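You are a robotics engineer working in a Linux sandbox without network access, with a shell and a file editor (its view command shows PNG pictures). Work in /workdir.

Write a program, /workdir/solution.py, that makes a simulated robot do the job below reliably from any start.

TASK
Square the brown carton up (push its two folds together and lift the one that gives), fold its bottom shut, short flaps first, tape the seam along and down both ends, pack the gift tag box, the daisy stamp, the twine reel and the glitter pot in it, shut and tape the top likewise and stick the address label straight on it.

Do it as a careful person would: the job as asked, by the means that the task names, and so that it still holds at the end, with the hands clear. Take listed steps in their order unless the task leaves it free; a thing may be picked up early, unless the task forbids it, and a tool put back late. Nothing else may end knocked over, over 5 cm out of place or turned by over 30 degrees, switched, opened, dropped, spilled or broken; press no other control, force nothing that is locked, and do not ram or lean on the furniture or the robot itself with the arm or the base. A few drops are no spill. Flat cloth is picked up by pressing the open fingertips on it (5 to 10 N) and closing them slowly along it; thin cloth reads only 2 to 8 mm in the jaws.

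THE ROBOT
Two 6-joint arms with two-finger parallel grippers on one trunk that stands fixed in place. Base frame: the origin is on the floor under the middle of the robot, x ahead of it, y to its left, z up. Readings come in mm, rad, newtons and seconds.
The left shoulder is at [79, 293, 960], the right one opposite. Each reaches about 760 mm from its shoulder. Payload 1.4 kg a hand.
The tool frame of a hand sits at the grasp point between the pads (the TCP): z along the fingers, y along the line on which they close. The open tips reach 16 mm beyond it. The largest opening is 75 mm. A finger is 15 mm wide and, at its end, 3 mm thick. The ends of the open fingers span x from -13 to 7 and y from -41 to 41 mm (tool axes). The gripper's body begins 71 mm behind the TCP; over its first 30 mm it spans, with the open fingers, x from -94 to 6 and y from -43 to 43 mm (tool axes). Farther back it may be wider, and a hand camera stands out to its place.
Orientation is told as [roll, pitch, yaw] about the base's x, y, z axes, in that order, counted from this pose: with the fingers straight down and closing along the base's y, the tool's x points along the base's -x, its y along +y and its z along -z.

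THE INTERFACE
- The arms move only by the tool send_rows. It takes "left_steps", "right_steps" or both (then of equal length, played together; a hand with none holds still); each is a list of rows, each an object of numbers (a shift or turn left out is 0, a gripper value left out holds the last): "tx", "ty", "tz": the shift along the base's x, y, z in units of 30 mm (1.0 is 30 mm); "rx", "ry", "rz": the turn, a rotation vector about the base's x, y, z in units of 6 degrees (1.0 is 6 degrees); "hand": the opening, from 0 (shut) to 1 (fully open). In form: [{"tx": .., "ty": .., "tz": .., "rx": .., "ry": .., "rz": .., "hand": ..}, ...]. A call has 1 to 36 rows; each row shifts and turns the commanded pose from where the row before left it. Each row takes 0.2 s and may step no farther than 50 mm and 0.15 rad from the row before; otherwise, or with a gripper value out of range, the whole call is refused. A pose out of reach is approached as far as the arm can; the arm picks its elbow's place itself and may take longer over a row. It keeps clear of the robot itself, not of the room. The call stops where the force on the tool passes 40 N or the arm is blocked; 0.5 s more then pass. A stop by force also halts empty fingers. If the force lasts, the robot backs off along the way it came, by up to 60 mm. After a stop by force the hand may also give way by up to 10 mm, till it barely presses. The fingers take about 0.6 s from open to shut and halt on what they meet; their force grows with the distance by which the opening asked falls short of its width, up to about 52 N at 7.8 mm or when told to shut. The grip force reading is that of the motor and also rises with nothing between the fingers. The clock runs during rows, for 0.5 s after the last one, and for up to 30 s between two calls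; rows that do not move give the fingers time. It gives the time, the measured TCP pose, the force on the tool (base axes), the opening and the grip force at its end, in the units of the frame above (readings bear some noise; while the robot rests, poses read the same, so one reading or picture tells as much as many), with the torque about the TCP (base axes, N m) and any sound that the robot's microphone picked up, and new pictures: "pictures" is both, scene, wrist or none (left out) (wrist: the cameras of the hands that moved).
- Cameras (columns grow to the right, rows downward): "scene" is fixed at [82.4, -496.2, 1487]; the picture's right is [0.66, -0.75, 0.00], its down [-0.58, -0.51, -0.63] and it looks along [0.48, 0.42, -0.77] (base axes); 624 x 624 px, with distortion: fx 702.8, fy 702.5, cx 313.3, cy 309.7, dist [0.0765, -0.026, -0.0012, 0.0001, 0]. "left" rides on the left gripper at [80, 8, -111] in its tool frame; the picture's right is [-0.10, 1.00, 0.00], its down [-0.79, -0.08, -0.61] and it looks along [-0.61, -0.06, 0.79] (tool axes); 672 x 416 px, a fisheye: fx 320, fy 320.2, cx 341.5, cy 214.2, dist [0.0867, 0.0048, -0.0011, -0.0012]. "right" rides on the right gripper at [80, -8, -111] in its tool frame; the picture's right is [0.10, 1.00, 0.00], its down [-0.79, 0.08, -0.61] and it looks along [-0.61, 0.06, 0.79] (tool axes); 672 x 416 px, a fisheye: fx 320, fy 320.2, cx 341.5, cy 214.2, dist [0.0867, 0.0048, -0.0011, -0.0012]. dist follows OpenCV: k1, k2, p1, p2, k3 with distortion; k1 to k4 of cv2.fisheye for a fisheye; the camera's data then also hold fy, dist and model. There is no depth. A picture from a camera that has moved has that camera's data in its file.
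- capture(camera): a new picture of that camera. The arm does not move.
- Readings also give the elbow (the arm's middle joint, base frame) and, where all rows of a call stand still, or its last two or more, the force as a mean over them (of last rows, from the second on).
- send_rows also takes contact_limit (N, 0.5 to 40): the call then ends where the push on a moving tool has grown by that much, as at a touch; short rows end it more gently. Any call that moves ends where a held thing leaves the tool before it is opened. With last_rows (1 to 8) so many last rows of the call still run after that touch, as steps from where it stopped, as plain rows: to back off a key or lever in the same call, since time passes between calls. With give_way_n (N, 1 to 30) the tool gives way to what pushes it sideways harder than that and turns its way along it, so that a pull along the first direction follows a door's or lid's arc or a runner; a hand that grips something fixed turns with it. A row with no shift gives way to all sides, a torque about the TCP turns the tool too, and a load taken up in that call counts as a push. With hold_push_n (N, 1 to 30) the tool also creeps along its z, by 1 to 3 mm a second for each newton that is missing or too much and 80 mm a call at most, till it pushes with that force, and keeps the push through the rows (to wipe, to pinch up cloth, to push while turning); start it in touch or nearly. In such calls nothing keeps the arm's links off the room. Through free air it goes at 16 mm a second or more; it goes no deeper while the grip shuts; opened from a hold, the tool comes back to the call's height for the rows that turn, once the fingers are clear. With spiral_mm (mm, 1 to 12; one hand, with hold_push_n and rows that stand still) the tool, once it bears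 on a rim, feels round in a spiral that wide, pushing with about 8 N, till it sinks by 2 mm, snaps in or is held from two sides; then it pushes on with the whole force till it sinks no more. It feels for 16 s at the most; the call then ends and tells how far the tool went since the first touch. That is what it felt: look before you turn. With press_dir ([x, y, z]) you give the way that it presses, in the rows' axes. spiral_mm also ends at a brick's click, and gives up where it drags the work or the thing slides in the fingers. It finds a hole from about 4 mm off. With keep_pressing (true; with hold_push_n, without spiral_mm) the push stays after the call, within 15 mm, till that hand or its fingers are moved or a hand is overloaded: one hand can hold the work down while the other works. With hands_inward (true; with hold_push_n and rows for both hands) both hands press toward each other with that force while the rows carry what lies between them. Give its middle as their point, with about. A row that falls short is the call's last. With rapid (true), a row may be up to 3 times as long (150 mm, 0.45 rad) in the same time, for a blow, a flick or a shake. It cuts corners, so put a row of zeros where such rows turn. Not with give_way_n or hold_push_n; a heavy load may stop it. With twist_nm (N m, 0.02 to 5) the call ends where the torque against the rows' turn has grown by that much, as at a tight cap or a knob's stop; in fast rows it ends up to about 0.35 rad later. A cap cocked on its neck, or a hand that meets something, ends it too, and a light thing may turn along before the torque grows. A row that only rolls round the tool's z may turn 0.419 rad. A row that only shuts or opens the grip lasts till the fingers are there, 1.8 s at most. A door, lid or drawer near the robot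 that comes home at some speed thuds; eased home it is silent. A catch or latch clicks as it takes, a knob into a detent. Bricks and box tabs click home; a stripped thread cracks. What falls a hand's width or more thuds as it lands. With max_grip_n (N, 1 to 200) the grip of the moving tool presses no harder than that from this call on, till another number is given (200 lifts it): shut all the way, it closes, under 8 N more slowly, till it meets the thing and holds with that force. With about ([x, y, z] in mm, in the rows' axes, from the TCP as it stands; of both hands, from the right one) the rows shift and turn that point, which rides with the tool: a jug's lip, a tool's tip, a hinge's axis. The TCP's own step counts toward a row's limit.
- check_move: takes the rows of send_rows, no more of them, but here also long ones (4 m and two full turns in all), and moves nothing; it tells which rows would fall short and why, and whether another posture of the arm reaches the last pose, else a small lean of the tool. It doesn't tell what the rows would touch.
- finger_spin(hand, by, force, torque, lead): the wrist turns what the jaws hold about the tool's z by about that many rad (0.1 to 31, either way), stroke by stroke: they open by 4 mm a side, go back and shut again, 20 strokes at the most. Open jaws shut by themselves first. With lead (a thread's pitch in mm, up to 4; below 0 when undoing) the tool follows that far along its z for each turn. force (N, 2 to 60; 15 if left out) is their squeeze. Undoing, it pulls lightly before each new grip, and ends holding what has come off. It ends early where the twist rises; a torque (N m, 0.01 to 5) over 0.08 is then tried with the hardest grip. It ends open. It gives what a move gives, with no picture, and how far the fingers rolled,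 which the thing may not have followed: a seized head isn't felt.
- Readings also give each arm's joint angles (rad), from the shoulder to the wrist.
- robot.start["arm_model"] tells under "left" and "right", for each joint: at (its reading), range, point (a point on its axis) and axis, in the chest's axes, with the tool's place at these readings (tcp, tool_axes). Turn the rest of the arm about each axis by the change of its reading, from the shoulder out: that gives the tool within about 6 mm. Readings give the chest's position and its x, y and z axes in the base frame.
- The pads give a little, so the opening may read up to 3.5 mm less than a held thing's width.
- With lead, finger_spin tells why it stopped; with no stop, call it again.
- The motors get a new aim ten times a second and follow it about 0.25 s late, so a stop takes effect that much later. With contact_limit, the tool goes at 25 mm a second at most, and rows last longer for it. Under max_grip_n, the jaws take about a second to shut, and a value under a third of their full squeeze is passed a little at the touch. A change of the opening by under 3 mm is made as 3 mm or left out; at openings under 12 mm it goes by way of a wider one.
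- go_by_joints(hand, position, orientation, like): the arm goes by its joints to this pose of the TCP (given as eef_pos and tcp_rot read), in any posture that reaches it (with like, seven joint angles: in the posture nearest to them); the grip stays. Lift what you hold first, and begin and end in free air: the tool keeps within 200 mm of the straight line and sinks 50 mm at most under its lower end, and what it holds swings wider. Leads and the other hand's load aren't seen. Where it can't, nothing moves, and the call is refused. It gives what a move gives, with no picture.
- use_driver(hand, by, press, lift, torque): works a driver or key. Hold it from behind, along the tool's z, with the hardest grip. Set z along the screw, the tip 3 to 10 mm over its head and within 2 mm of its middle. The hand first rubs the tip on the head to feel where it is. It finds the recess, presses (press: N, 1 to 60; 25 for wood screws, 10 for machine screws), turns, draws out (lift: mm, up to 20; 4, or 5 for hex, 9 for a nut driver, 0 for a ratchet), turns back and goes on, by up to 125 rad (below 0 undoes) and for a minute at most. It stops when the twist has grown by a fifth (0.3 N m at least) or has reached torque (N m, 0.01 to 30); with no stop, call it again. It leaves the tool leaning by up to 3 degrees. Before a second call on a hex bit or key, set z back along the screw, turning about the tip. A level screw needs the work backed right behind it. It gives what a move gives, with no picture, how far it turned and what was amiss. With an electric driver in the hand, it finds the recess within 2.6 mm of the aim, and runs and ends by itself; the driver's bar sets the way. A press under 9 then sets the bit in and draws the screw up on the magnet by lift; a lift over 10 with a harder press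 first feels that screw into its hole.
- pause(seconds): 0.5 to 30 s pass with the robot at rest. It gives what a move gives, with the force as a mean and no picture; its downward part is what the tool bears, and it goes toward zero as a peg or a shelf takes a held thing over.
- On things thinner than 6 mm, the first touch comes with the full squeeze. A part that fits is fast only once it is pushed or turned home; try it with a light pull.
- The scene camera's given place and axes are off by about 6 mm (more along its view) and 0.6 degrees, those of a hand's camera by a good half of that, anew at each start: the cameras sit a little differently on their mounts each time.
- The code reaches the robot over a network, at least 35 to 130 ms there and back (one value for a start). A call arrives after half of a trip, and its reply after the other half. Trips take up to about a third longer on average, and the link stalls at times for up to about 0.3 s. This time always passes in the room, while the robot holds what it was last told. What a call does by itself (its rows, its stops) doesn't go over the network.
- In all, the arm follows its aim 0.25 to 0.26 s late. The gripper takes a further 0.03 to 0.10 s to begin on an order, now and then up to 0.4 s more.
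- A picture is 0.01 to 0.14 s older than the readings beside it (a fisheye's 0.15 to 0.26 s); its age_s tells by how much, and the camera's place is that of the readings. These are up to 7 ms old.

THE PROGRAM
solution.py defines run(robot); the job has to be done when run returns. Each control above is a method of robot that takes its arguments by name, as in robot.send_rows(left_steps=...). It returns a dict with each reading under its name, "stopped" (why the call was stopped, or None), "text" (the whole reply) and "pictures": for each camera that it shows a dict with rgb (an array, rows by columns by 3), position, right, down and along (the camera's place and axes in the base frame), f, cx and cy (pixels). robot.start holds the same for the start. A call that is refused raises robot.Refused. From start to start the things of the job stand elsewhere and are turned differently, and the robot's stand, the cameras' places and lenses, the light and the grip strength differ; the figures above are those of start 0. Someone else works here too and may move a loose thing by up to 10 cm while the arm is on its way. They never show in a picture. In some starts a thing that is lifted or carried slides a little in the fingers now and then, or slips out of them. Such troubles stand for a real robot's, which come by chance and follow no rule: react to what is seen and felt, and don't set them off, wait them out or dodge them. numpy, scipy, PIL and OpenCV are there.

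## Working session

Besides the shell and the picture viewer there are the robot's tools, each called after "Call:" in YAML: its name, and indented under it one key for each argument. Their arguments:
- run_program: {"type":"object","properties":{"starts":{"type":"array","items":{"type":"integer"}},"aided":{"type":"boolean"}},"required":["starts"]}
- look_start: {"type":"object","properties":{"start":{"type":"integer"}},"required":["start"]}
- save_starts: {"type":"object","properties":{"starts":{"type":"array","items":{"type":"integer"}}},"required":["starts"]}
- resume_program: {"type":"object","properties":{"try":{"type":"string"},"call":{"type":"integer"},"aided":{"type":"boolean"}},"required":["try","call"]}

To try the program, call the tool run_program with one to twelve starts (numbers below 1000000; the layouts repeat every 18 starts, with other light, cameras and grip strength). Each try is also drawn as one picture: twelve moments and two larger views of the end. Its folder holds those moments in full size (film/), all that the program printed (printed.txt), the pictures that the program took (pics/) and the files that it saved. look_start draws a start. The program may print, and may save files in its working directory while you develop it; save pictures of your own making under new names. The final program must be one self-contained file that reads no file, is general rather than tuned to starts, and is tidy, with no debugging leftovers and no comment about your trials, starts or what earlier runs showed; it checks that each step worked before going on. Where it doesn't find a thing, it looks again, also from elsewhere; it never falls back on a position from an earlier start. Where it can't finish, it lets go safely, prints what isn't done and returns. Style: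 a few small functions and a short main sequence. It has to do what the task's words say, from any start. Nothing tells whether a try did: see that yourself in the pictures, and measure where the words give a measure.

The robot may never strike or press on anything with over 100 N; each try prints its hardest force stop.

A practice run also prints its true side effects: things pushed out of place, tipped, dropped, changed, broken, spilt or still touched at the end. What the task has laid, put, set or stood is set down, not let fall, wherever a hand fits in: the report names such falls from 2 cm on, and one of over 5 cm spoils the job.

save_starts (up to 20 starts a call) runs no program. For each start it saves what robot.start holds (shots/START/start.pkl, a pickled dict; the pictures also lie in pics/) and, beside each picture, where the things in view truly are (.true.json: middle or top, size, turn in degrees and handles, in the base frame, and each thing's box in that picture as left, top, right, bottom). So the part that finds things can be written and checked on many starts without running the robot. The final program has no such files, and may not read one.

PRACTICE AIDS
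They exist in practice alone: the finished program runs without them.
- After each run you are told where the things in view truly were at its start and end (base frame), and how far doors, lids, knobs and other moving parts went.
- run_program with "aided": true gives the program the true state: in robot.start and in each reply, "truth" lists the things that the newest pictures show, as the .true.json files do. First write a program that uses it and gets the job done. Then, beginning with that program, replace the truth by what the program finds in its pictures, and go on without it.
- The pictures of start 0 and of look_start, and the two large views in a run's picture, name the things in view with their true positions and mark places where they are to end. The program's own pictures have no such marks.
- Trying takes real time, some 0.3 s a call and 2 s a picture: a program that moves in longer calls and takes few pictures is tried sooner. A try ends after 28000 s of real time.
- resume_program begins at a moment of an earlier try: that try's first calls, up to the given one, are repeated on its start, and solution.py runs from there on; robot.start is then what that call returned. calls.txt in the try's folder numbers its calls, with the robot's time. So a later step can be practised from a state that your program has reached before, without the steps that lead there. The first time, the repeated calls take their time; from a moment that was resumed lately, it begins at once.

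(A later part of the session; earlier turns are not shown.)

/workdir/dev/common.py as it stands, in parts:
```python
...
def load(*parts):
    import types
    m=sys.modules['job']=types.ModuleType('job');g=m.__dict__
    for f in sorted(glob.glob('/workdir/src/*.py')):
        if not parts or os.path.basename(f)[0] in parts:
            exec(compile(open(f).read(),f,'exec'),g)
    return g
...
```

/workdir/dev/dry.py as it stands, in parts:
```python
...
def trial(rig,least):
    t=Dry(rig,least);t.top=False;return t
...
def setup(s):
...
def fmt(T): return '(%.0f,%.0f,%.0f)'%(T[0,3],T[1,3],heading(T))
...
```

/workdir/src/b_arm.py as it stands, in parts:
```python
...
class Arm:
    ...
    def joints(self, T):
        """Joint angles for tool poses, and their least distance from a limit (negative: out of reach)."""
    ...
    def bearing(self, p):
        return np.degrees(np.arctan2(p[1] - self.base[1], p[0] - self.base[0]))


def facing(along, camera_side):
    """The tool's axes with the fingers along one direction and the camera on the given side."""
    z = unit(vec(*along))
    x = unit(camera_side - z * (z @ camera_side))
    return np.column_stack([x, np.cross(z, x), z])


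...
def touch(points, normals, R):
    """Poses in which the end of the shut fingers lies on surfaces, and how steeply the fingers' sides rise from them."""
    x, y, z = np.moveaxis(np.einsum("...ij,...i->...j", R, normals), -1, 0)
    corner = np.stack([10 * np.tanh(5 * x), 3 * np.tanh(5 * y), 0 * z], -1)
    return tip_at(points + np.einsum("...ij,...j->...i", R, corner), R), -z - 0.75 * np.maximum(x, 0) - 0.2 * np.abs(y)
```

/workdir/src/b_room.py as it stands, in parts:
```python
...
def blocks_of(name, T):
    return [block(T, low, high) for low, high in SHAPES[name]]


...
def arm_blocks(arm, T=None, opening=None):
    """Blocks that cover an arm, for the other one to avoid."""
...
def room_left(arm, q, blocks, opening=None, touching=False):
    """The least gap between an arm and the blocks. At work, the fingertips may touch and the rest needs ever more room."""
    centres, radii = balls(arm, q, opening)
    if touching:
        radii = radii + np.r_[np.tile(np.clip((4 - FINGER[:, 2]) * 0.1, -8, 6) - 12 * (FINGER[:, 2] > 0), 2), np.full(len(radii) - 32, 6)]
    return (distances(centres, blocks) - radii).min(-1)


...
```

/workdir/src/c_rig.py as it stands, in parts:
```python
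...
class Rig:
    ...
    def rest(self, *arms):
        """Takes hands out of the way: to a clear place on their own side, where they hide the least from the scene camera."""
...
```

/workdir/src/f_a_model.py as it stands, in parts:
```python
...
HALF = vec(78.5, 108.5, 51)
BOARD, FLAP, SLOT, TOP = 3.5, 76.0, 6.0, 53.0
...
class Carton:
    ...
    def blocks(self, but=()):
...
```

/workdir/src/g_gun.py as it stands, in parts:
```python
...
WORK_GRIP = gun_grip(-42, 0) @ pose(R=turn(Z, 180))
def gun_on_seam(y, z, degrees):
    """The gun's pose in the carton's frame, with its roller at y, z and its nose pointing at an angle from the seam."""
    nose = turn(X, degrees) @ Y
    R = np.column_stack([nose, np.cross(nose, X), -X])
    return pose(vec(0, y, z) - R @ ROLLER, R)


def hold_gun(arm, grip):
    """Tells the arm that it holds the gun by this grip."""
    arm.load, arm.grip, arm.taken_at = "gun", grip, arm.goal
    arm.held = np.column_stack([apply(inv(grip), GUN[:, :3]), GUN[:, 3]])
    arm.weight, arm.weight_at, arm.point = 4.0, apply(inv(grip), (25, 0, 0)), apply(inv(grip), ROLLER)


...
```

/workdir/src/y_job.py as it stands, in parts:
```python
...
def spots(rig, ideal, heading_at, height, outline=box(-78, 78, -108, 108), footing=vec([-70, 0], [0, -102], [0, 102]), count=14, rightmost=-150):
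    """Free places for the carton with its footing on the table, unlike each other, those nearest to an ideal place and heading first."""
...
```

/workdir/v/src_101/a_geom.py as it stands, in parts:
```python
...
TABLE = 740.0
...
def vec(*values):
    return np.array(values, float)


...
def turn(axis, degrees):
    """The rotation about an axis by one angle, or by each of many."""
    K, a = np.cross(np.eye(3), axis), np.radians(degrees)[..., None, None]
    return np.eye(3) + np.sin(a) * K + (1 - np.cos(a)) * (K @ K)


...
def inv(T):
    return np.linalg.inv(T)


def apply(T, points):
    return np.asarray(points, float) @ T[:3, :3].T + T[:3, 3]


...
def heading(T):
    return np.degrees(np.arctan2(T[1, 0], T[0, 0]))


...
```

```bash
cd /workdir/dev && cat dry.py && cat > t98.py <<'EOF'
from dry import *
for s in map(int,sys.argv[1].split(',')):
  rig=setup(13); vars(rig).update(pickle.load(open(f'/tmp/dry_13_11.pkl','rb')))
  o=setup(s); rig.mat=o.mat; rig.places={k:v for k,v in o.places.items() if k in rig.places}
  M=inv(rig.mat); c=rig.carton; z=c.T[2,3]
  rig.rest(*rig.arms)
  for T in spots(rig, (455, -120), lambda place: rig.right.bearing(place) + 27, z - TABLE, count=4, rightmost=-30):
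    t=trial(rig,-2.5); t.carton.T=T; t.carton.folds['long',1,1]=t.carton.folds['long',-1,1]=52
    t.places.pop('gun'); hold_gun(t.right,WORK_GRIP); t.right.goal=T@gun_on_seam(-HALF[1]-57,TOP-48,268)@t.right.grip
    arm,carton=t.left,t.carton
    leans, yaws, sides = vec(*itertools.product(range(10, 96, 10), (0,), (1, -1))).T
    axes = carton.T[:3, :3] @ turn(X, -leans) @ turn(Y, yaws) @ turn(Z, 90 - 90 * sides) @ facing(-Z, Y)
    paths = touch(apply(carton.T, [(0, HALF[1] + out, TOP - 22) for out in (25, 1)]), carton.T[:3, 1], axes[:, None])[0]
    q,m=arm.joints(paths)
    print(s,fmt(M@T),'%.0f'%(heading(T)-rig.right.bearing(T[:3,3])))
    for k in range(len(leans)):
      if sides[k]>0: print('  ',leans[k],sides[k],'margin %.2f'%m[k].min(),np.degrees(q[k,1]).round(),'carton %.0f right %.0f'%(room_left(arm,q[k],carton.blocks(),1,True).min(),room_left(arm,q[k],arm_blocks(t.right),1,True).min()),{n:int(room_left(arm,q[k],blocks_of(n,P),1,True).min()) for n,P in t.places.items() if room_left(arm,q[k],blocks_of(n,P),1,True).min()<5})
EOF
OMP_NUM_THREADS=1 python3 t98.py 10 | head -44; grep -h CHECKPOINT ../runs/101_start18/log.txt; ls ../v | head -30
```

```text
"""Kinematic rehearsal of the job's steps in all layouts."""
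from common import *
import time,traceback
g=load();globals().update({k:v for k,v in g.items() if k[:2]!='__'})
LAY=pickle.load(open('/workdir/dev/layouts.pkl','rb'))
def true_layout(s):
    d=dict(LAY[s]);t=truth(s)
    mat=d['mat']
    off=vec(-10,-2,0)
    def P(n,z,dy=90):
        return flat_pose(*(vec(*t[n]['centre'])+off)[:2],heading(mat)+wrap(t[n]['yaw']+dy-heading(mat),180),z)
    if 'address label' in t: d['label']=P('address label',815)
    else: d['label']=mat@pose((80,310,75))
    if 'picking tray' in t: d['tray']=P('picking tray',740)
    else: d['tray']=mat@pose((-100,320,0))
    return d
LOG=[];VERB=[False]
class Dry(Rehearsal):
    def adopt(s,arm,merit,mark,path):
        if s.top: LOG.append('%s%.0f'%(arm.side[0],mark)+'!'*int(mark<0))
        if VERB[0]: print('     ','' if s.top else '   (trial)',sys._getframe(1).f_code.co_name,sys._getframe(2).f_code.co_name,arm.side,'%.1f %.1f'%(merit,mark))
        return path if s.top else Rehearsal.adopt(s,arm,merit,mark,path)
    def expect(s,fact,words):
        if not fact and 'no place' in words: raise Trouble(words)
    def travel(s,arm,goal,things=(),**k):
        try: Rehearsal.travel(s,arm,goal,things)
        except Trouble:
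            if VERB[0]: print('      NOWAY',arm.side,sys._getframe(1).f_code.co_name,sys._getframe(2).f_code.co_name)
            if not s.top: raise
            LOG.append('NOWAY'+arm.side[0]+'!');s.move({arm:goal})
def trial(rig,least):
    t=Dry(rig,least);t.top=False;return t
def note(*a):
    if a[0]=='rehearsed': LOG.append('<%s:%s>'%(a[2][0] if a[2] else '',a[3]))
    if a[0]=='strength' and sys._getframe(1).f_locals['rig'].top: LOG.append('S%d/%d,%.2f,%.2f'%a[1:])
g['note']=note;g['Rehearsal']=trial
for n in ('snap','brief','gunlog','located','noted'): g[n]=lambda *a,**k:None
def setup(s):
    d=true_layout(s)
    rig=Dry.__new__(Dry);rig.robot=None;rig.top=True;rig.worst=99;rig.least=-2.5
    rig.left,rig.right=rig.arms=Arm('left'),Arm('right');rig.mat=mat=d['mat'];rig.scene_camera=pose(start(s)['pictures']['scene']['position']);rig.or_else=[];rig.unsure=[];rig.packed={};rig.sounds=''
    for a in rig.arms: a.goal=a.aim=a.reading=pose((270,-a.sign*300,1010),turn(Y,-15)@DOWN);a.q=a.wanted=a.joints(a.goal)[0];a.width=40;a.force=np.zeros(3)
    rig.places={"table":mat,"room":mat,"trunk":np.eye(4),"leaflet":d['leaflet']@pose(-10*X,turn(Y,42)),"gun":d['gun'],"feeder":d['label'],"label":d['label'],"tray":d['tray']}
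    rig.places.update({n:d['tray']@pose((x,y,4),turn(Z,90)) for n,(x,y) in zip(GOODS,((42,38),(-42,-42),(-42,42),(42,-47)))})
    rig.homes={};rig.carton=lying(flat_pose(*d['flat'][:2,3],heading(d['flat'])),FLAT)
    rig.rest(*rig.arms)
    return rig
Arm.accept=lambda s:None
def fmt(T): return '(%.0f,%.0f,%.0f)'%(T[0,3],T[1,3],heading(T))
def main(job):
    ss=[int(x) for x in sys.argv[1].split(',')] if len(sys.argv)>1 and sys.argv[1]!='all' else range(18)
    VERB[0]=len(sys.argv)>2 and sys.argv[2]=='v'
    def one(s):
        LOG.clear();rig=setup(s);t=time.time()
        try: job(rig,s)
        except Trouble as e: LOG.append('TROUBLE '+str(e))
        print(s,' '.join(LOG),'cpu%.0f'%(time.time()-t),flush=True)
    ss=list(ss)
    if len(ss)>1 and os.fork()==0:
        for s in ss[1::2]: one(s)
        os._exit(0)
    for s in (ss[::2] if len(ss)>1 else ss): one(s)
    if len(ss)>1: os.wait()
10 (20,40,55) 27
   10.0 1.0 margin 0.72 [-55.  38.  -4.  47.   3. -20.] carton -12 right 143 {}
   20.0 1.0 margin 0.99 [-56.  30.  10.  31.   7. -21.] carton -9 right 163 {'trunk': -7}
   30.0 1.0 margin 0.98 [-58.  24.  23.  15.  12. -21.] carton -1 right 182 {'trunk': -33}
   40.0 1.0 margin 0.79 [-60.  20.  34.  -2.  16. -20.] carton 6 right 195 {'trunk': -44}
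   50.0 1.0 margin 0.62 [-62.  19.  44. -20.  21. -19.] carton 9 right 204 {'trunk': -48}
   60.0 1.0 margin 0.48 [-64.  22.  53. -41.  25. -16.] carton 12 right 205 {'trunk': -48}
   70.0 1.0 margin 0.36 [-66.  30.  58. -65.  29. -12.] carton 14 right 208 {'trunk': -43}
   80.0 1.0 margin -0.11 [-67.  42.  60. -90.  32.  -6.] carton 14 right 211 {'table': -15, 'trunk': -43}
   90.0 1.0 margin -0.52 [ -68.   54.   58. -113.   34.   -0.] carton 14 right 214 {'table': -34, 'trunk': -83}
10 (20,0,50) 27
   10.0 1.0 margin 0.64 [-56.  45. -16.  52.   3. -16.] carton -12 right 143 {}
   20.0 1.0 margin 0.94 [-58.  36.   1.  34.   6. -17.] carton -9 right 162 {'trunk': 0}
   30.0 1.0 margin 1.11 [-59.  29.  15.  17.   9. -17.] carton -1 right 177 {'trunk': -19}
   40.0 1.0 margin 0.90 [-60.  25.  27.  -1.  13. -16.] carton 6 right 190 {'trunk': -27}
   50.0 1.0 margin 0.72 [-62.  24.  38. -20.  17. -15.] carton 9 right 191 {'trunk': -31}
   60.0 1.0 margin 0.57 [-63.  26.  47. -40.  20. -12.] carton 12 right 192 {'trunk': -30}
   70.0 1.0 margin 0.38 [-65.  33.  52. -63.  23.  -9.] carton 14 right 195 {'trunk': -26}
   80.0 1.0 margin -0.04 [-66.  43.  55. -86.  25.  -5.] carton 14 right 199 {'table': -15, 'trunk': -44}
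   90.0 1.0 margin -0.42 [ -67.   54.   53. -107.   27.   -0.] carton 14 right 203 {'table': -34, 'trunk': -83}
10 (0,70,61) 27
   10.0 1.0 margin 0.78 [-56.  32.   6.  43.   4. -26.] carton -12 right 140 {}
   20.0 1.0 margin 1.03 [-58.  24.  19.  29.  10. -28.] carton -9 right 159 {'trunk': -7}
   30.0 1.0 margin 0.87 [-61.  19.  30.  15.  15. -28.] carton -1 right 175 {'trunk': -33}
   40.0 1.0 margin 0.70 [-64.  16.  40.  -1.  21. -28.] carton 6 right 188 {'trunk': -61}
   50.0 1.0 margin 0.55 [-66.  15.  50. -18.  28. -26.] carton 9 right 203 {'trunk': -83}
   60.0 1.0 margin 0.41 [-69.  19.  57. -39.  34. -23.] carton 12 right 204 {'trunk': -83}
   70.0 1.0 margin 0.32 [-72.  28.  63. -64.  39. -17.] carton 14 right 207 {'trunk': -78}
   80.0 1.0 margin -0.11 [-74.  41.  64. -92.  44. -10.] carton 14 right 210 {'table': -15, 'trunk': -68}
   90.0 1.0 margin -0.59 [ -75.   55.   62. -117.   46.   -0.] carton 14 right 213 {'table': -34, 'trunk': -83}
10 (-10,20,55) 27
   10.0 1.0 margin 0.71 [-59.  38.  -5.  47.   4. -24.] carton -12 right 133 {}
   20.0 1.0 margin 0.98 [-61.  30.  10.  32.   9. -25.] carton -9 right 152 {'trunk': -7}
   30.0 1.0 margin 1.00 [-63.  25.  22.  17.  14. -25.] carton -1 right 160 {'trunk': -33}
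   40.0 1.0 margin 0.82 [-66.  21.  33.   0.  19. -24.] carton 6 right 174 {'trunk': -61}
   50.0 1.0 margin 0.65 [-68.  20.  43. -18.  25. -23.] carton 9 right 177 {'trunk': -77}
   60.0 1.0 margin 0.52 [-70.  23.  51. -38.  30. -19.] carton 12 right 179 {'trunk': -76}
   70.0 1.0 margin 0.42 [-72.  30.  56. -62.  35. -15.] carton 14 right 182 {'trunk': -72}
   80.0 1.0 margin -0.04 [-74.  42.  58. -87.  38.  -8.] carton 14 right 186 {'table': -15, 'trunk': -63}
   90.0 1.0 margin -0.48 [ -75.   54.   57. -111.   40.   -0.] carton 14 right 191 {'table': -34, 'trunk': -83}
[0] CHECKPOINT 0 t 0 real 0 cpu 0
[56] CHECKPOINT 1 t 78.6 real 136 cpu 14
[66] CHECKPOINT 2 t 85.3 real 162 cpu 16
[84] CHECKPOINT 3 t 133.2 real 294 cpu 35
[99] CHECKPOINT 4 t 198.0 real 446 cpu 58
[119] CHECKPOINT 5 t 237.4 real 528 cpu 68
[215] CHECKPOINT 6 t 435.4 real 870 cpu 90
[301] CHECKPOINT 7 t 598.4 real 1107 cpu 111
[396] CHECKPOINT 8 t 756.3 real 1418 cpu 123
[434] CHECKPOINT 9 t 830.9 real 1521 cpu 132
[663] CHECKPOINT 10 t 1301.7 real 2166 cpu 216
[754] CHECKPOINT 11 t 1459.6 real 2408 cpu 234
[824] CHECKPOINT 12 t 1616.8 real 2640 cpu 279
[932] CHECKPOINT 13 t 1795.4 real 2956 cpu 290
[975] CHECKPOINT 14 t 1940.6 real 3168 cpu 295
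[994] CHECKPOINT 15 t 1974.9 real 3207 cpu 298
a.png
a0.png
a3.png
b.png
scenes0.png
scenes1.png
src_084
src_088
src_093
src_094
src_095
src_096
src_100
src_100b
src_101
```

```bash
cd /workdir && grep -l "hold_seam" -r v/src_* dev/*.py | head; sed -n '/^def tape(/,/^def /p' v/src_084/g_gun.py | head -40; W=220 ./lg.sh 101:18 824 935 | grep -v "fit\|plan\|CHECKP\|approach" | head -70
```

```text
v/src_084/g_gun.py
v/src_088/g_gun.py
v/src_093/g_gun.py
v/src_094/g_gun.py
v/src_095/g_gun.py
v/src_096/g_gun.py
v/src_100/g_gun.py
v/src_100b/g_gun.py
v/src_101/g_gun.py
dev/e5.py
def tape(rig, carton):
    """Runs the gun up the right end, along the seam and down the left end, and cuts the tape there."""
    left, right = rig.arms
    end, top, low = HALF[1] + 12, TOP + 11, TOP - 48
    rig.travel(right, carton.T @ gun_on_seam(-end - 45, low, 268) @ WORK_GRIP, carton.blocks(), speed=25)
    back_wall(rig, carton)
    rig.move({right: carton.T @ gun_on_seam(-end - 10, low, 268) @ WORK_GRIP}, speed=10, within=2)
    roll(rig, carton, [(-end, low, 268, 0, 0), (-end, low, 268, 7, 0), (-end, TOP - 16, 264, 7, 0), (-end, TOP - 14, 264, 0, 0)], 1)
    snap(rig, "wall")
    rig.move({left: pose(25 * carton.T[:3, 1]) @ left.goal}, speed=15)
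    locate(rig, carton)
    hold_seam(rig, carton)
    roll(rig, carton, [(-end - 2, TOP + 5, 260, 0, 0), (-end + 8, top + 3, 258, 0, 0), (-98, top, 256, 0, -3), (-95, top, 256, 0, -11)])
    snap(rig, "corner")
    lift_off(rig, left, carton)
    roll(rig, carton, [(y, top, 243 - y / 8, 0.5, -11) for y in (-55, -10, 35, 80)], speed=10)
    snap(rig, "along")
    stops = [(80, top, 233, 0, -11), (96, top, 230, 0.5, -9), (104, top, 229, 0.5, -2), (end + 3, top - 3, 228, 0.5, 0), (end + 4, TOP - 14, 226, 0, -0.5),
             (end, TOP - 16, 225, -6, 0), (end, low, 224, -6, -0.5), (end, low, 240, -5, 0), (end, low, 255, -3, 0), (end + 30, low + 10, 255, 0, 0)]
    steady(rig, carton, stops, 25)
    snap(rig, "steady")
    roll(rig, carton, stops[1:5])
    roll(rig, carton, stops[5:7], 0.5, 25)
    snap(rig, "down")
    roll(rig, carton, stops[7:], 0.5, 25)
    snap(rig, "cut")
    lift_off(rig, left, carton)
/workdir/runs/101_start18
[824] located [497.7 -165.7 793 ] shear 1.3 moved [2 0.8] err [6.3 9.1 1 ] 0.2 tilt 90 flaps [90 81 51 54] 
[824] ===== tape the top
[825] located [497.7 -165.7 793 ] shear 1.3 moved [0 0] err [6.3 9.1 1 ] 0.2 tilt 90 flaps [90 81 51 54] 
[833] find gun hand score 0.86 moved [2.8 1.1] err [8 7.3] -0.7
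[838] gun width 22.0 4.1735625752512347e-16
[848] lb90 fb90 bb90 lt92 ft53 bt53 rt88 lw89 r [-0.1 -0.5 -0.9] [0 0 0] l [0.4 0.2 0.2] [0 0 0]
[849] lb90 fb90 bb90 lt92 ft53 bt53 rt88 lw89 r [1.3 -1 -1.4] [-4.6 5.2 -0.1] l [-1.7 0.2 -0.8] [4.6 -5.3 0 ]
[852] lb90 fb90 bb90 lt92 ft53 bt53 rt88 lw89 r [3.5 0.2 3.8] [-4.2 5.6 0.2] l [-0.9 1 -0.8] [4.6 -5.3 0 ]
[853] lb90 fb90 bb90 lt92 ft53 bt53 rt88 lw89 r [-2 0.7 -1.9] [0.6 0.5 0.5] l [-0.5 0.6 0.8] [0 0 0]
[853] lb90 fb90 bb90 lt92 ft53 bt53 rt88 lw89 roller [1 -122.4 40.9] th 263 F [-2.6 0.2 -8 ] snap rip rip
[854] lb90 fb90 bb90 lt92 bt53 rt88 lw89 wall
[856] located [496 -163.6 793 ] shear 1.6 moved [2.7 0.7] flaps [90 81 51 54] lb90 fb90 bb90 lt92 bt53 rt88 lw89
[862] lb90 fb90 bb90 lt92 bt53 rt88 lw89 l [1.9 -0.6 4.2] [0.8 -0.5 -1.2]
[863] lb90 fb90 bb90 lt92 bt73 rt89 lw89 l [1.1 -0.3 -1 ] [0 0 -5]
[864] lb90 fb90 bb90 lt92 bt90 rt90 lw89 l [2.5 0 0.5] [0 0 -7]
[865] lb90 bb90 fb90 lt92 bt90 rt90 lw89 l [3.2 1.2 -0.5] [0 0 -11]
[867] lb90 bb90 fb90 lt92 bt90 rt90 lw89 r [-1.2 0.7 -1.2] [-0.2 -0.1 -0.1]
[868] lb90 bb90 fb90 lt92 bt90 rt90 lw89 r [-0.1 1.7 -1 ] [-0.2 -0.1 -0.2]
[870] lb90 bb90 fb90 lt92 bt90 rt90 lw89 r [0.3 2.3 2.6] [-0.1 0.4 -3.1]
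[873] lb90 bb90 fb90 lt92 bt90 rt90 lw89 r [-0.7 4 0.9] [0.3 1.6 -11 ]
[873] lb90 bb90 fb90 lt92 bt90 rt90 lw89 roller [-2.1 -98.5 63.1] th 255 F [-0.7 -1.5 5.2] snap rip rip rip
[874] lb90 bb90 fb90 lt92 bt90 ft90 rt90 lw89 corner
[879] fb90 bb90 lb90 ft90 bt90 rt90 lt92 lw89 r [1.5 4.1 0.3] [0.8 1.5 -10.2]
[882] lb90 fb90 bb90 lt92 ft90 bt90 rt90 lw89 r [3.1 -2.5 -0.1] [1.5 1.3 -10 ]
[884] lb90 fb90 bb90 lt92 ft90 bt90 rt90 lw89 r [1.5 3.5 -0.7] [1.4 1.2 -9.6]
[885] lb90 fb90 bb90 lt92 ft90 bt90 rt90 lw89 r [1.3 2.6 -0.9] [1.5 1.3 -10.5]
[885] lb90 fb90 bb90 lt92 ft90 bt90 rt90 lw89 roller [-2.7 78.8 64.9] th 232 F [1.1 -0.4 5.8] : rip rip rip rip rip rip, rip
[886] [547 -122 792] -49.0 90 lb90 fb90 bb90 lt92 ft90 bt90 rt90 lw89 along
[887] located [495.8 -163.3 793 ] shear 1.3 moved [0.3 0.2] err [5.9 10.1 1 ] -0.3 tilt 90 flaps [90 90 90 90] lb90 fb90 bb90 lt92 ft90 bt90 rt90 lw89
[897] [547 -122 792] -49.0 90 lb90 fb90 bb90 lt92 ft90 bt90 rt90 lw89 r [1.1 5.3 0.8] [1 1.7 -10.2]
[900] [547 -122 792] -49.0 90 lb90 fb90 bb90 lt92 ft90 bt90 rt90 lw89 r [5.3 -2.3 7.3] [1.8 0.9 -2 ]
[903] [547 -122 792] -49.0 90 lb90 fb90 bb90 lt92 ft90 bt90 rt90 lw89 r [-5.6 -2.5 -10.9] [1.4 0.6 -1.9]
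[906] [547 -122 792] -49.0 90 lb90 fb90 bb90 lt92 ft90 bt90 rt90 lw89 r [1 2.5 1.7] [2.2 0.9 -2.3]
[906] [547 -122 792] -49.0 90 lb90 fb90 bb90 lt92 ft90 bt90 rt90 lw89 roller [-2.4 123.3 37.3] th 226 F [-0.1 -0.7 -2.8] : rip rip rip rip rip, rip rip
[909] [548 -121 792] -48.0 90 lb90 fb90 bb90 lt92 ft90 bt90 rt90 lw89 r [-2 4.1 -2.8] [5.1 -3.7 -1.4] l [4.8 -0 1.7] [-0.9 1 -11 ]
[912] [548 -121 792] -48.0 90 lb90 fb90 bb90 lt92 ft90 bt90 rt90 lw89 r [0.3 5.1 -1.3] [5.6 -3.2 -2.6] l [4.8 -0 1.7] [-0.9 1 -11 ]
[912] [548 -121 792] -48.0 90 lb90 fb90 bb90 lt92 ft90 bt90 rt90 lw89 roller [-3.5 116.9 6.3] th 223 F [-2.7 3.4 -2.5] : rip rip rip, rip rip rip rip
[913] [548 -121 792] -48.0 90 lb90 fb90 bb90 lt92 ft90 bt90 rt90 lw89 down
[914] [549 -121 792] -48.0 90 lb90 fb90 bb90 lt92 ft90 bt90 rt90 lw89 r [-0 0.6 -3.3] [3.3 -3.8 0 ] l [4.5 0.2 1.5] [-0.7 0.8 -11.1]
[917] [549 -121 792] -48.0 90 lb90 fb90 bb90 lt92 ft90 bt90 rt90 lw89 r [1.7 -5 -5.6] [3.9 -1.6 -2.2] l [4.6 0.2 1.4] [-0.4 0.5 -11.4]
[917] [549 -121 792] -48.0 90 lb90 fb90 bb90 lt92 ft90 bt90 rt90 lw89 roller [2 125.4 10.6] th 255 F [-5 2.4 -3.2] snap
[917] sounds heard: snap
[919] [549 -121 792] -48.0 90 lb90 fb90 bb90 lt92 ft90 bt90 rt90 lw89 r [-0.6 1 -3.1] [0.6 0.5 -0.9] l [4.3 0.4 0.6] [0 0 -11.9]
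[919] [549 -121 792] -48.0 90 lb90 fb90 bb90 lt92 ft90 bt90 rt90 lw89 roller [-0.2 149.3 18.1] th 254 F [-1 0 -6.3] snap
[920] [549 -121 792] -48.0 90 lb90 fb90 bb90 lt92 ft90 bt90 rt90 lw89 cut
[931] located [498 -163.3 793 ] shear 1.5 moved [2.2 0.7] err [5.2 9.9 1 ] -0.6 tilt 90 flaps [90 90 90 90] 
[932] taped 1.0
[932] ===== stick the label on
[933] located [498 -163.3 793 ] shear 1.5 moved [0 0] err [5.2 10 1 ] -0.6 tilt 90 flaps [90 90 90 90] 
[934] find feeder scene score 0.81 moved [0.2 2.1] err [5.7 10.2] -1.7
```

```bash
cd /workdir && ls -lt --time-style=full-iso dev/e*.py | head -20; cat dev/e5.py | head -60; grep -l back_wall dev/*.py runs/*/solution.py 2>/dev/null | head -5; ls runs/*/solution.py 2>/dev/null | head -2
```

```text
-rw-r--r-- 1 agent agent 1767 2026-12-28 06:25:22.574823488 +0000 dev/eo.py
-rw-r--r-- 1 agent agent 1058 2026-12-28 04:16:16.794238102 +0000 dev/ec.py
-rw-r--r-- 1 agent agent 1026 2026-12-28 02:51:10.793709870 +0000 dev/ef.py
-rw-r--r-- 1 agent agent  462 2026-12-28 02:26:54.249260673 +0000 dev/ed.py
-rw-r--r-- 1 agent agent 1467 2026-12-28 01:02:17.541006769 +0000 dev/e8.py
-rw-r--r-- 1 agent agent 2992 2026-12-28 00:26:49.450359502 +0000 dev/e7.py
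-rw-r--r-- 1 agent agent  869 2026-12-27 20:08:58.525288849 +0000 dev/e6.py
-rw-r--r-- 1 agent agent  784 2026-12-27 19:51:17.817512266 +0000 dev/e5.py
-rw-r--r-- 1 agent agent  288 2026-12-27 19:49:25.037232749 +0000 dev/e4.py
-rw-r--r-- 1 agent agent  359 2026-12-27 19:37:20.845059332 +0000 dev/e3.py
-rw-r--r-- 1 agent agent  634 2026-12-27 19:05:58.421319316 +0000 dev/e2.py
-rw-r--r-- 1 agent agent 1106 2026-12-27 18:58:24.868311440 +0000 dev/e1.py
-rw-r--r-- 1 agent agent 1381 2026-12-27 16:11:44.818260687 +0000 dev/e_cal.py

def run(robot):
    rig=begin(robot); upgrade(rig); furnish_dev(rig)
    L,R=rig.arms
    carton=rig.carton
    L.accept();R.accept()
    rig.rest(L,carton.blocks())
    G=flat_pose(446,-527,0,769); del rig.room['gun']
    g1=gun_grip(-70,15,-1)
    lift_gun(rig,G,g1,carton.blocks())
    G2=G@pose((-70,-16,0))@pose((-10,-30,0),turn(Z,55))@pose((70,16,0))
    lay_gun(rig,G2,g1)
    g2=gun_grip(-42,0,1)
    lift_gun(rig,G2,g2,carton.blocks())
    rig.move({R:pose(60*Z)@R.goal})
    truth_frame(rig)
    P,N=seam_path()
    rig.travel(R,pose(40*Z-50*Y)@carton.T@P[0]@g2,carton.blocks())
    snap(rig,'gun')
    snap(rig,'gunR',R)
    checkpoint(rig,'gun')
    hold_seam(rig,carton,20,20)
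    truth_frame(rig)
    snap(rig,'held')
    snap(rig,'heldL',L)
    checkpoint(rig,'held')
runs/068_start16/solution.py
runs/069_start16/solution.py
runs/070_start16/solution.py
runs/071_start16/solution.py
runs/072_start16/solution.py
runs/003_start16/solution.py
runs/004_start16/solution.py
```

```bash
cd /workdir && for r in 064 065 066 067; do ls -d runs/${r}_*; tac runs/${r}_start16/solution.py | grep -v "^CK" | sed '/^def run/q' | tac | cut -c1-200 | head -30; grep -v "plan" runs/${r}_start16/log.txt 2>/dev/null | cut -c1-200 | tail -12; done
```

```text
runs/064_start16
def run(robot):
    rig=begin(robot); upgrade(rig)
    try: job(rig)
    except SystemExit: pass
    except Trouble as e: note('TROUBLE',e); snap(rig,'trouble')
[201] [409.0, -182.0, 866.0] -40.0 90 rb88 lb87 lw87 r [2.7 0.8 3.2] [0. 0. 0.] l [0.2 1.6 4.8] [0. 0. 0.]
[203] [407.0, -178.0, 866.0] -41.0 90 fb9 bb10 rb88 lb87 lw88 r [0.6 2.  1.7] [ 2.3  2.9 -0.4] l [-2.4 -4.   4.5] [-2.6 -2.7 -0.2]
[206] [437.0, -158.0, 866.0] -38.0 90 fb4 bb18 lb88 rb88 lw87 r [-7.5 -7.6 -9.8] [3.8 5.3 0. ] l [27.4 22.2 -5.4] [-4.5 -5.4 -1.1]
[209] [454.0, -153.0, 869.0] -33.0 91 fb5 bb26 lb88 rb88 bt3 lw87 r [-1.6 -4.  -0.5] [ 1.7  1.6 -0.7] l [5.6 1.7 2.5] [-0.3 -0.1 -2.1]
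[212] [457.0, -149.0, 871.0] -33.0 92 fb5 bb36 lb88 rb88 lw87 r [3.3 3.3 6. ] [0.9 1.1 0.1] l [-0.5 -2.3  0. ] [ 1.  -0.8 -3.5]
[214] [461.0, -143.0, 874.0] -33.0 93 fb5 lb88 bb51 rb89 lw87 r [2.8 3.3 4.4] [ 0.9  1.1 -0.5] l [-4.1 -3.8 -1.9] [ 1.8 -1.7 -5. ]
[215] [463.0, -139.0, 875.0] -33.0 94 fb4 lb88 bb65 rb89 lw87 r [4.  1.4 2.5] [ 0.2  0.5 -1. ] l [-5.2 -3.1 -3.5] [ 2.4 -1.4 -5.8]
[217] folded ([464.0, -139.0, 875.0], -33.0, 94) fb4 lb88 bb67 rb89 ft-0 lt-1 lw87 bw93 rw87 | L [ 479.3 -113.8  928.6] [-0.2  0.   7.7] R [ 438.1 -135.5  923. ] [-1.3 -1.6  1.4]
[219] locate [495.8 -84.4 866. ] h 56.0 shear -2.6 moved 61.5 6.0 tilt 90
[220] CHECKPOINT gun t 337.8
[220] regrasp [96, 96, 96, 96, 94, 94, 94, 93, 91, 91, 91, 90]
[242] CHECKPOINT tape t 378.9
runs/065_start16
def run(robot):
    rig=begin(robot); upgrade(rig)
    try: job(rig)
    except SystemExit: pass
    except Trouble as e: note('TROUBLE',e); snap(rig,'trouble')
[212] choose left 2 of 28 mark 2.9 cost 0.5 along [ 74.3 -64.6 -17.4] cam [-13.1  11.4 -98.5]
[212] choose right 0 of 28 mark -39.0 cost 100.0 along [ 74.3 -64.6 -17.4] cam [ 13.1 -11.4  98.5]
[218] [404.0, -185.0, 866.0] -42.0 90 lb87 bb46 rb89 lw87 [ 2.5  3.6 -5.2]
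[219] [404.0, -185.0, 867.0] -42.0 90 lb88 fb18 bb46 rb88 lw88 [ 2.4  2.7 -6.3]
[220] [404.0, -185.0, 867.0] -42.0 90 lb88 fb39 bb46 rb89 lw87 [ 1.2  1.3 -4.6]
[221] [404.0, -185.0, 867.0] -42.0 90 lb89 fb59 bb46 rb89 lw87 [ 0.9  0.6 -3.5]
[222] [404.0, -185.0, 866.0] -41.0 90 lb89 fb79 bb46 rb89 lw87 [ 0.1  0.3 -3.6]
[224] folded ([404.0, -185.0, 866.0], -41.0, 90) lb89 fb80 bb46 rb89 lt-1 ft1 bt0 lw87 bw93 | L [380.8 -87.8 930.9] [ 0.8 -1.2  8.4] R [ 173.2 -497.2 1013. ] [-0.5 -1.  -0.3]
[228] locate [ 450.9 -131.4  866. ] h 48.0 shear -2.6 moved 2.9 1.0 tilt 90
[229] CHECKPOINT gun t 363.1
[229] regrasp [96, 96, 96, 96, 94, 94, 94, 93, 91, 91, 91, 90]
[249] CHECKPOINT tape t 401.4
runs/066_start16
def run(robot):
    rig=begin(robot); upgrade(rig)
    try: job(rig)
    except SystemExit: pass
    except Trouble as e: note('TROUBLE',e); snap(rig,'trouble')
[292] (np.float64(114.5), 62.0, 228, -0.5, -1)  roller [-7.5 98.7 62.3] th 225 F [ 1.9 -3.1 -2.1] ([259.0, -81.0, 891.0], -12.0, 90) 
[293] (np.float64(120.5), 51.0, 226, -2, 0)  roller [-4.9 99.3 67.3] th 223 F [ 2.7 -0.5 -0.4] ([261.0, -82.0, 885.0], -13.0, 89) 
[294] (np.float64(120.5), 39.0, 225, -8, 0)  roller [-28.4  60.8  65.6] th 216 F [-0.4  2.2 -0.5] ([261.0, -95.0, 871.0], -19.0, 85) 
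[295] (np.float64(120.5), 5.0, 224, -8, 0)  roller [-25.9  52.5  49.5] th 214 F [ 1.  -3.2  2.4] ([261.0, -93.0, 868.0], -19.0, 85) 
[296] down ([261.0, -93.0, 868.0], -19.0, 85) bb53 rb88 fb29 lb88 rt1 bt1 ft0 lt1 rw91 bw89 lw91 | L [407.9 -24.5 835.7] [ 0.3 -1.  -0.9] R [ 324.6    2.4 1047.6] [ 1.  -3.2  2.4]
[297] (np.float64(120.5), 5.0, 240, -6, 0)  roller [-14.8  65.6  23.1] th 232 F [ 1.2  3.4 -5.9] ([261.0, -93.0, 867.0], -18.0, 85) 
[298] (np.float64(120.5), 5.0, 255, -4, 0)  roller [-2.2 79.2 15.9] th 249 F [-0.6 -0.6 -5.9] ([263.0, -92.0, 867.0], -17.0, 85) 
[299] (np.float64(150.5), 15.0, 255, 0, 0)  roller [ 16.6 119.9  48.4] th 250 F [ 4.9  0.2 -5.4] ([263.0, -63.0, 889.0], -1.0, 94) 
[300] cut ([263.0, -63.0, 889.0], -1.0, 94) rb88 fb36 bb46 lb88 rt1 ft0 bt1 rw91 bw89 | L [414.8 -27.4 835.9] [-0.7  0.8  1.2] R [ 352.3  -12.8 1102.3] [ 4.9  0.2 -5.4]
[311] taped ([290.0, -90.0, 866.0], -4.0, 85) bb46 lb87 rb88 fb36 bt1 lt1 rt1 bw91 lw89 rw89 | L [ 284.7  338.7 1016.5] [1.8 0.9 0. ] R [ 173.9 -502.8 1020.4] [ 2.9 -0.8  2.1]
[312] locate [ 273.9 -168.4  866. ] h 86.0 shear -1.3 moved 180.6 38.0 tilt 85
[312] CHECKPOINT tip t 522.1
runs/067_start16
def run(robot):
    rig=begin(robot); upgrade(rig); L,R=rig.arms; c=rig.carton
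    def show(tag,s=None):
        brief(rig,tag,'tip',apply(inv(c.T)@L.now(),TIP),'along',L.now()[:3,2]*100,'F',L.force,[l[:150] for l in rig.reply['text'].split('\n') if not any(l.startswith(w) for w in ('t:','left','right','
    hold_seam(rig,c,22); show('held')
    T=L.goal
    for k in range(2):
        rig.play({L:[L.aim]*10},hold_push_n=20,press_dir=[0,0,-1],keep_pressing=True); show('hold_push')
    rig.move({R:pose(20*Z)@R.goal}); show('right moved')
    rig.take(rig.robot.pause(seconds=3)); show('pause')
    rig.play({L:[L.aim]*3}); show('left still rows')
    L.push=np.zeros(3); L.accept(); L.aim=L.reading
    rig.move({L:pose(80*Z)@T}); rig.move({L:pose(70*Z)@T},within=2); show('up')
    c.folds['long',1,1]=c.folds['long',-1,1]=50
    hold_seam(rig,c,22); show('held')
    Arm.strength=lambda self,q,way: 99
    rig.follow({L:[(L.goal,-20*Z)]},hold_push_n=20,press_dir=[0,0,-1],keep_pressing=True); show('own+hold_push')
    rig.move({R:pose(20*Z)@R.goal}); show('right moved')
    rig.take(rig.robot.pause(seconds=3)); show('pause')
    rig.play({L:[L.aim]*3}); show('left still rows')
    snap(rig,'end')
[271] [384.0, -160.0, 866.0] -43.0 90 fb47 bb48 rb89 lb89 lw87 up tip [ -1.   -5.4 130. ] along [ 56.7 -51.1 -64.6] F [-0.4 -0.4 -1.4] ['stops so far: 1']
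[271] choose left 16 of 33 mark 6.3 cost 13.6 along [ 56.9 -51.3 -64.3] cam [-47.8  43.  -76.6]
[274] [384.0, -161.0, 866.0] -43.0 90 fb48 bb52 rb89 lb89 lw87 l [ 3.4 -2.6  1.6] [ 0.  0. -2.]
[275] [384.0, -161.0, 866.0] -43.0 90 fb65 bb68 rb89 lb89 lw87 l [ 3.4 -0.5 -2.9] [ 0.6 -0.5 -6.2]
[278] [384.0, -161.0, 866.0] -43.0 90 rb89 fb78 bb80 lb89 lw87 l [-1.9  3.2 -9.5] [ 1.5 -1.2 -9.4]
[281] [384.0, -161.0, 866.0] -43.0 90 rb89 fb78 bb80 lb89 lw87 l [-1.3  3.3 -8.8] [ 0.8 -0.6 -8.7]
[281] [384.0, -161.0, 866.0] -43.0 90 rb89 fb78 bb80 lb89 lw87 held tip [-1.6 -9.6 69.5] along [ 58.3 -52.5 -62. ] F [-0.9  0.6  9.5] ['stops so far: 1']
[282] [386.0, -163.0, 866.0] -43.0 90 rb89 fb78 bb75 lb89 lw88 own+hold_push tip [ -2.3 -18.7  70.9] along [ 60.5 -54.5 -58. ] F [-1.5  0.5  1.6] ['stops so far: 2', 'stopped in row 4 (left hand): the
[283] [386.0, -163.0, 866.0] -43.0 90 rb89 fb77 bb74 lb89 lw88 right moved tip [ -3.3 -17.6  70.9] along [ 60.2 -54.3 -58.6] F [-1.1  1.8  1.2] ['stops so far: 2']
[284] [386.0, -162.0, 866.0] -43.0 90 rb89 fb77 bb74 lb89 lw88 pause tip [ -3.3 -17.7  71.4] along [ 60.2 -54.3 -58.6] F [-1.2  1.1  1.8] ['stops so far: 2']
[285] [385.0, -162.0, 866.0] -43.0 90 rb89 fb77 bb74 lb89 lw88 left still rows tip [ -3.3 -17.4  71. ] along [ 60.1 -54.2 -58.7] F [-2.1  1.7  1.9] ['stops so far: 2']
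[286] end ([385.0, -162.0, 866.0], -43.0, 90) rb89 fb77 bb74 lb89 rt1 rw88 bw92 lw88 | L [ 461.6 -145.4  937. ] [-2.1  1.7  1.9] R [ 387.7 -524.   805.5] [ 0.1 -0.5 -4.7]
```

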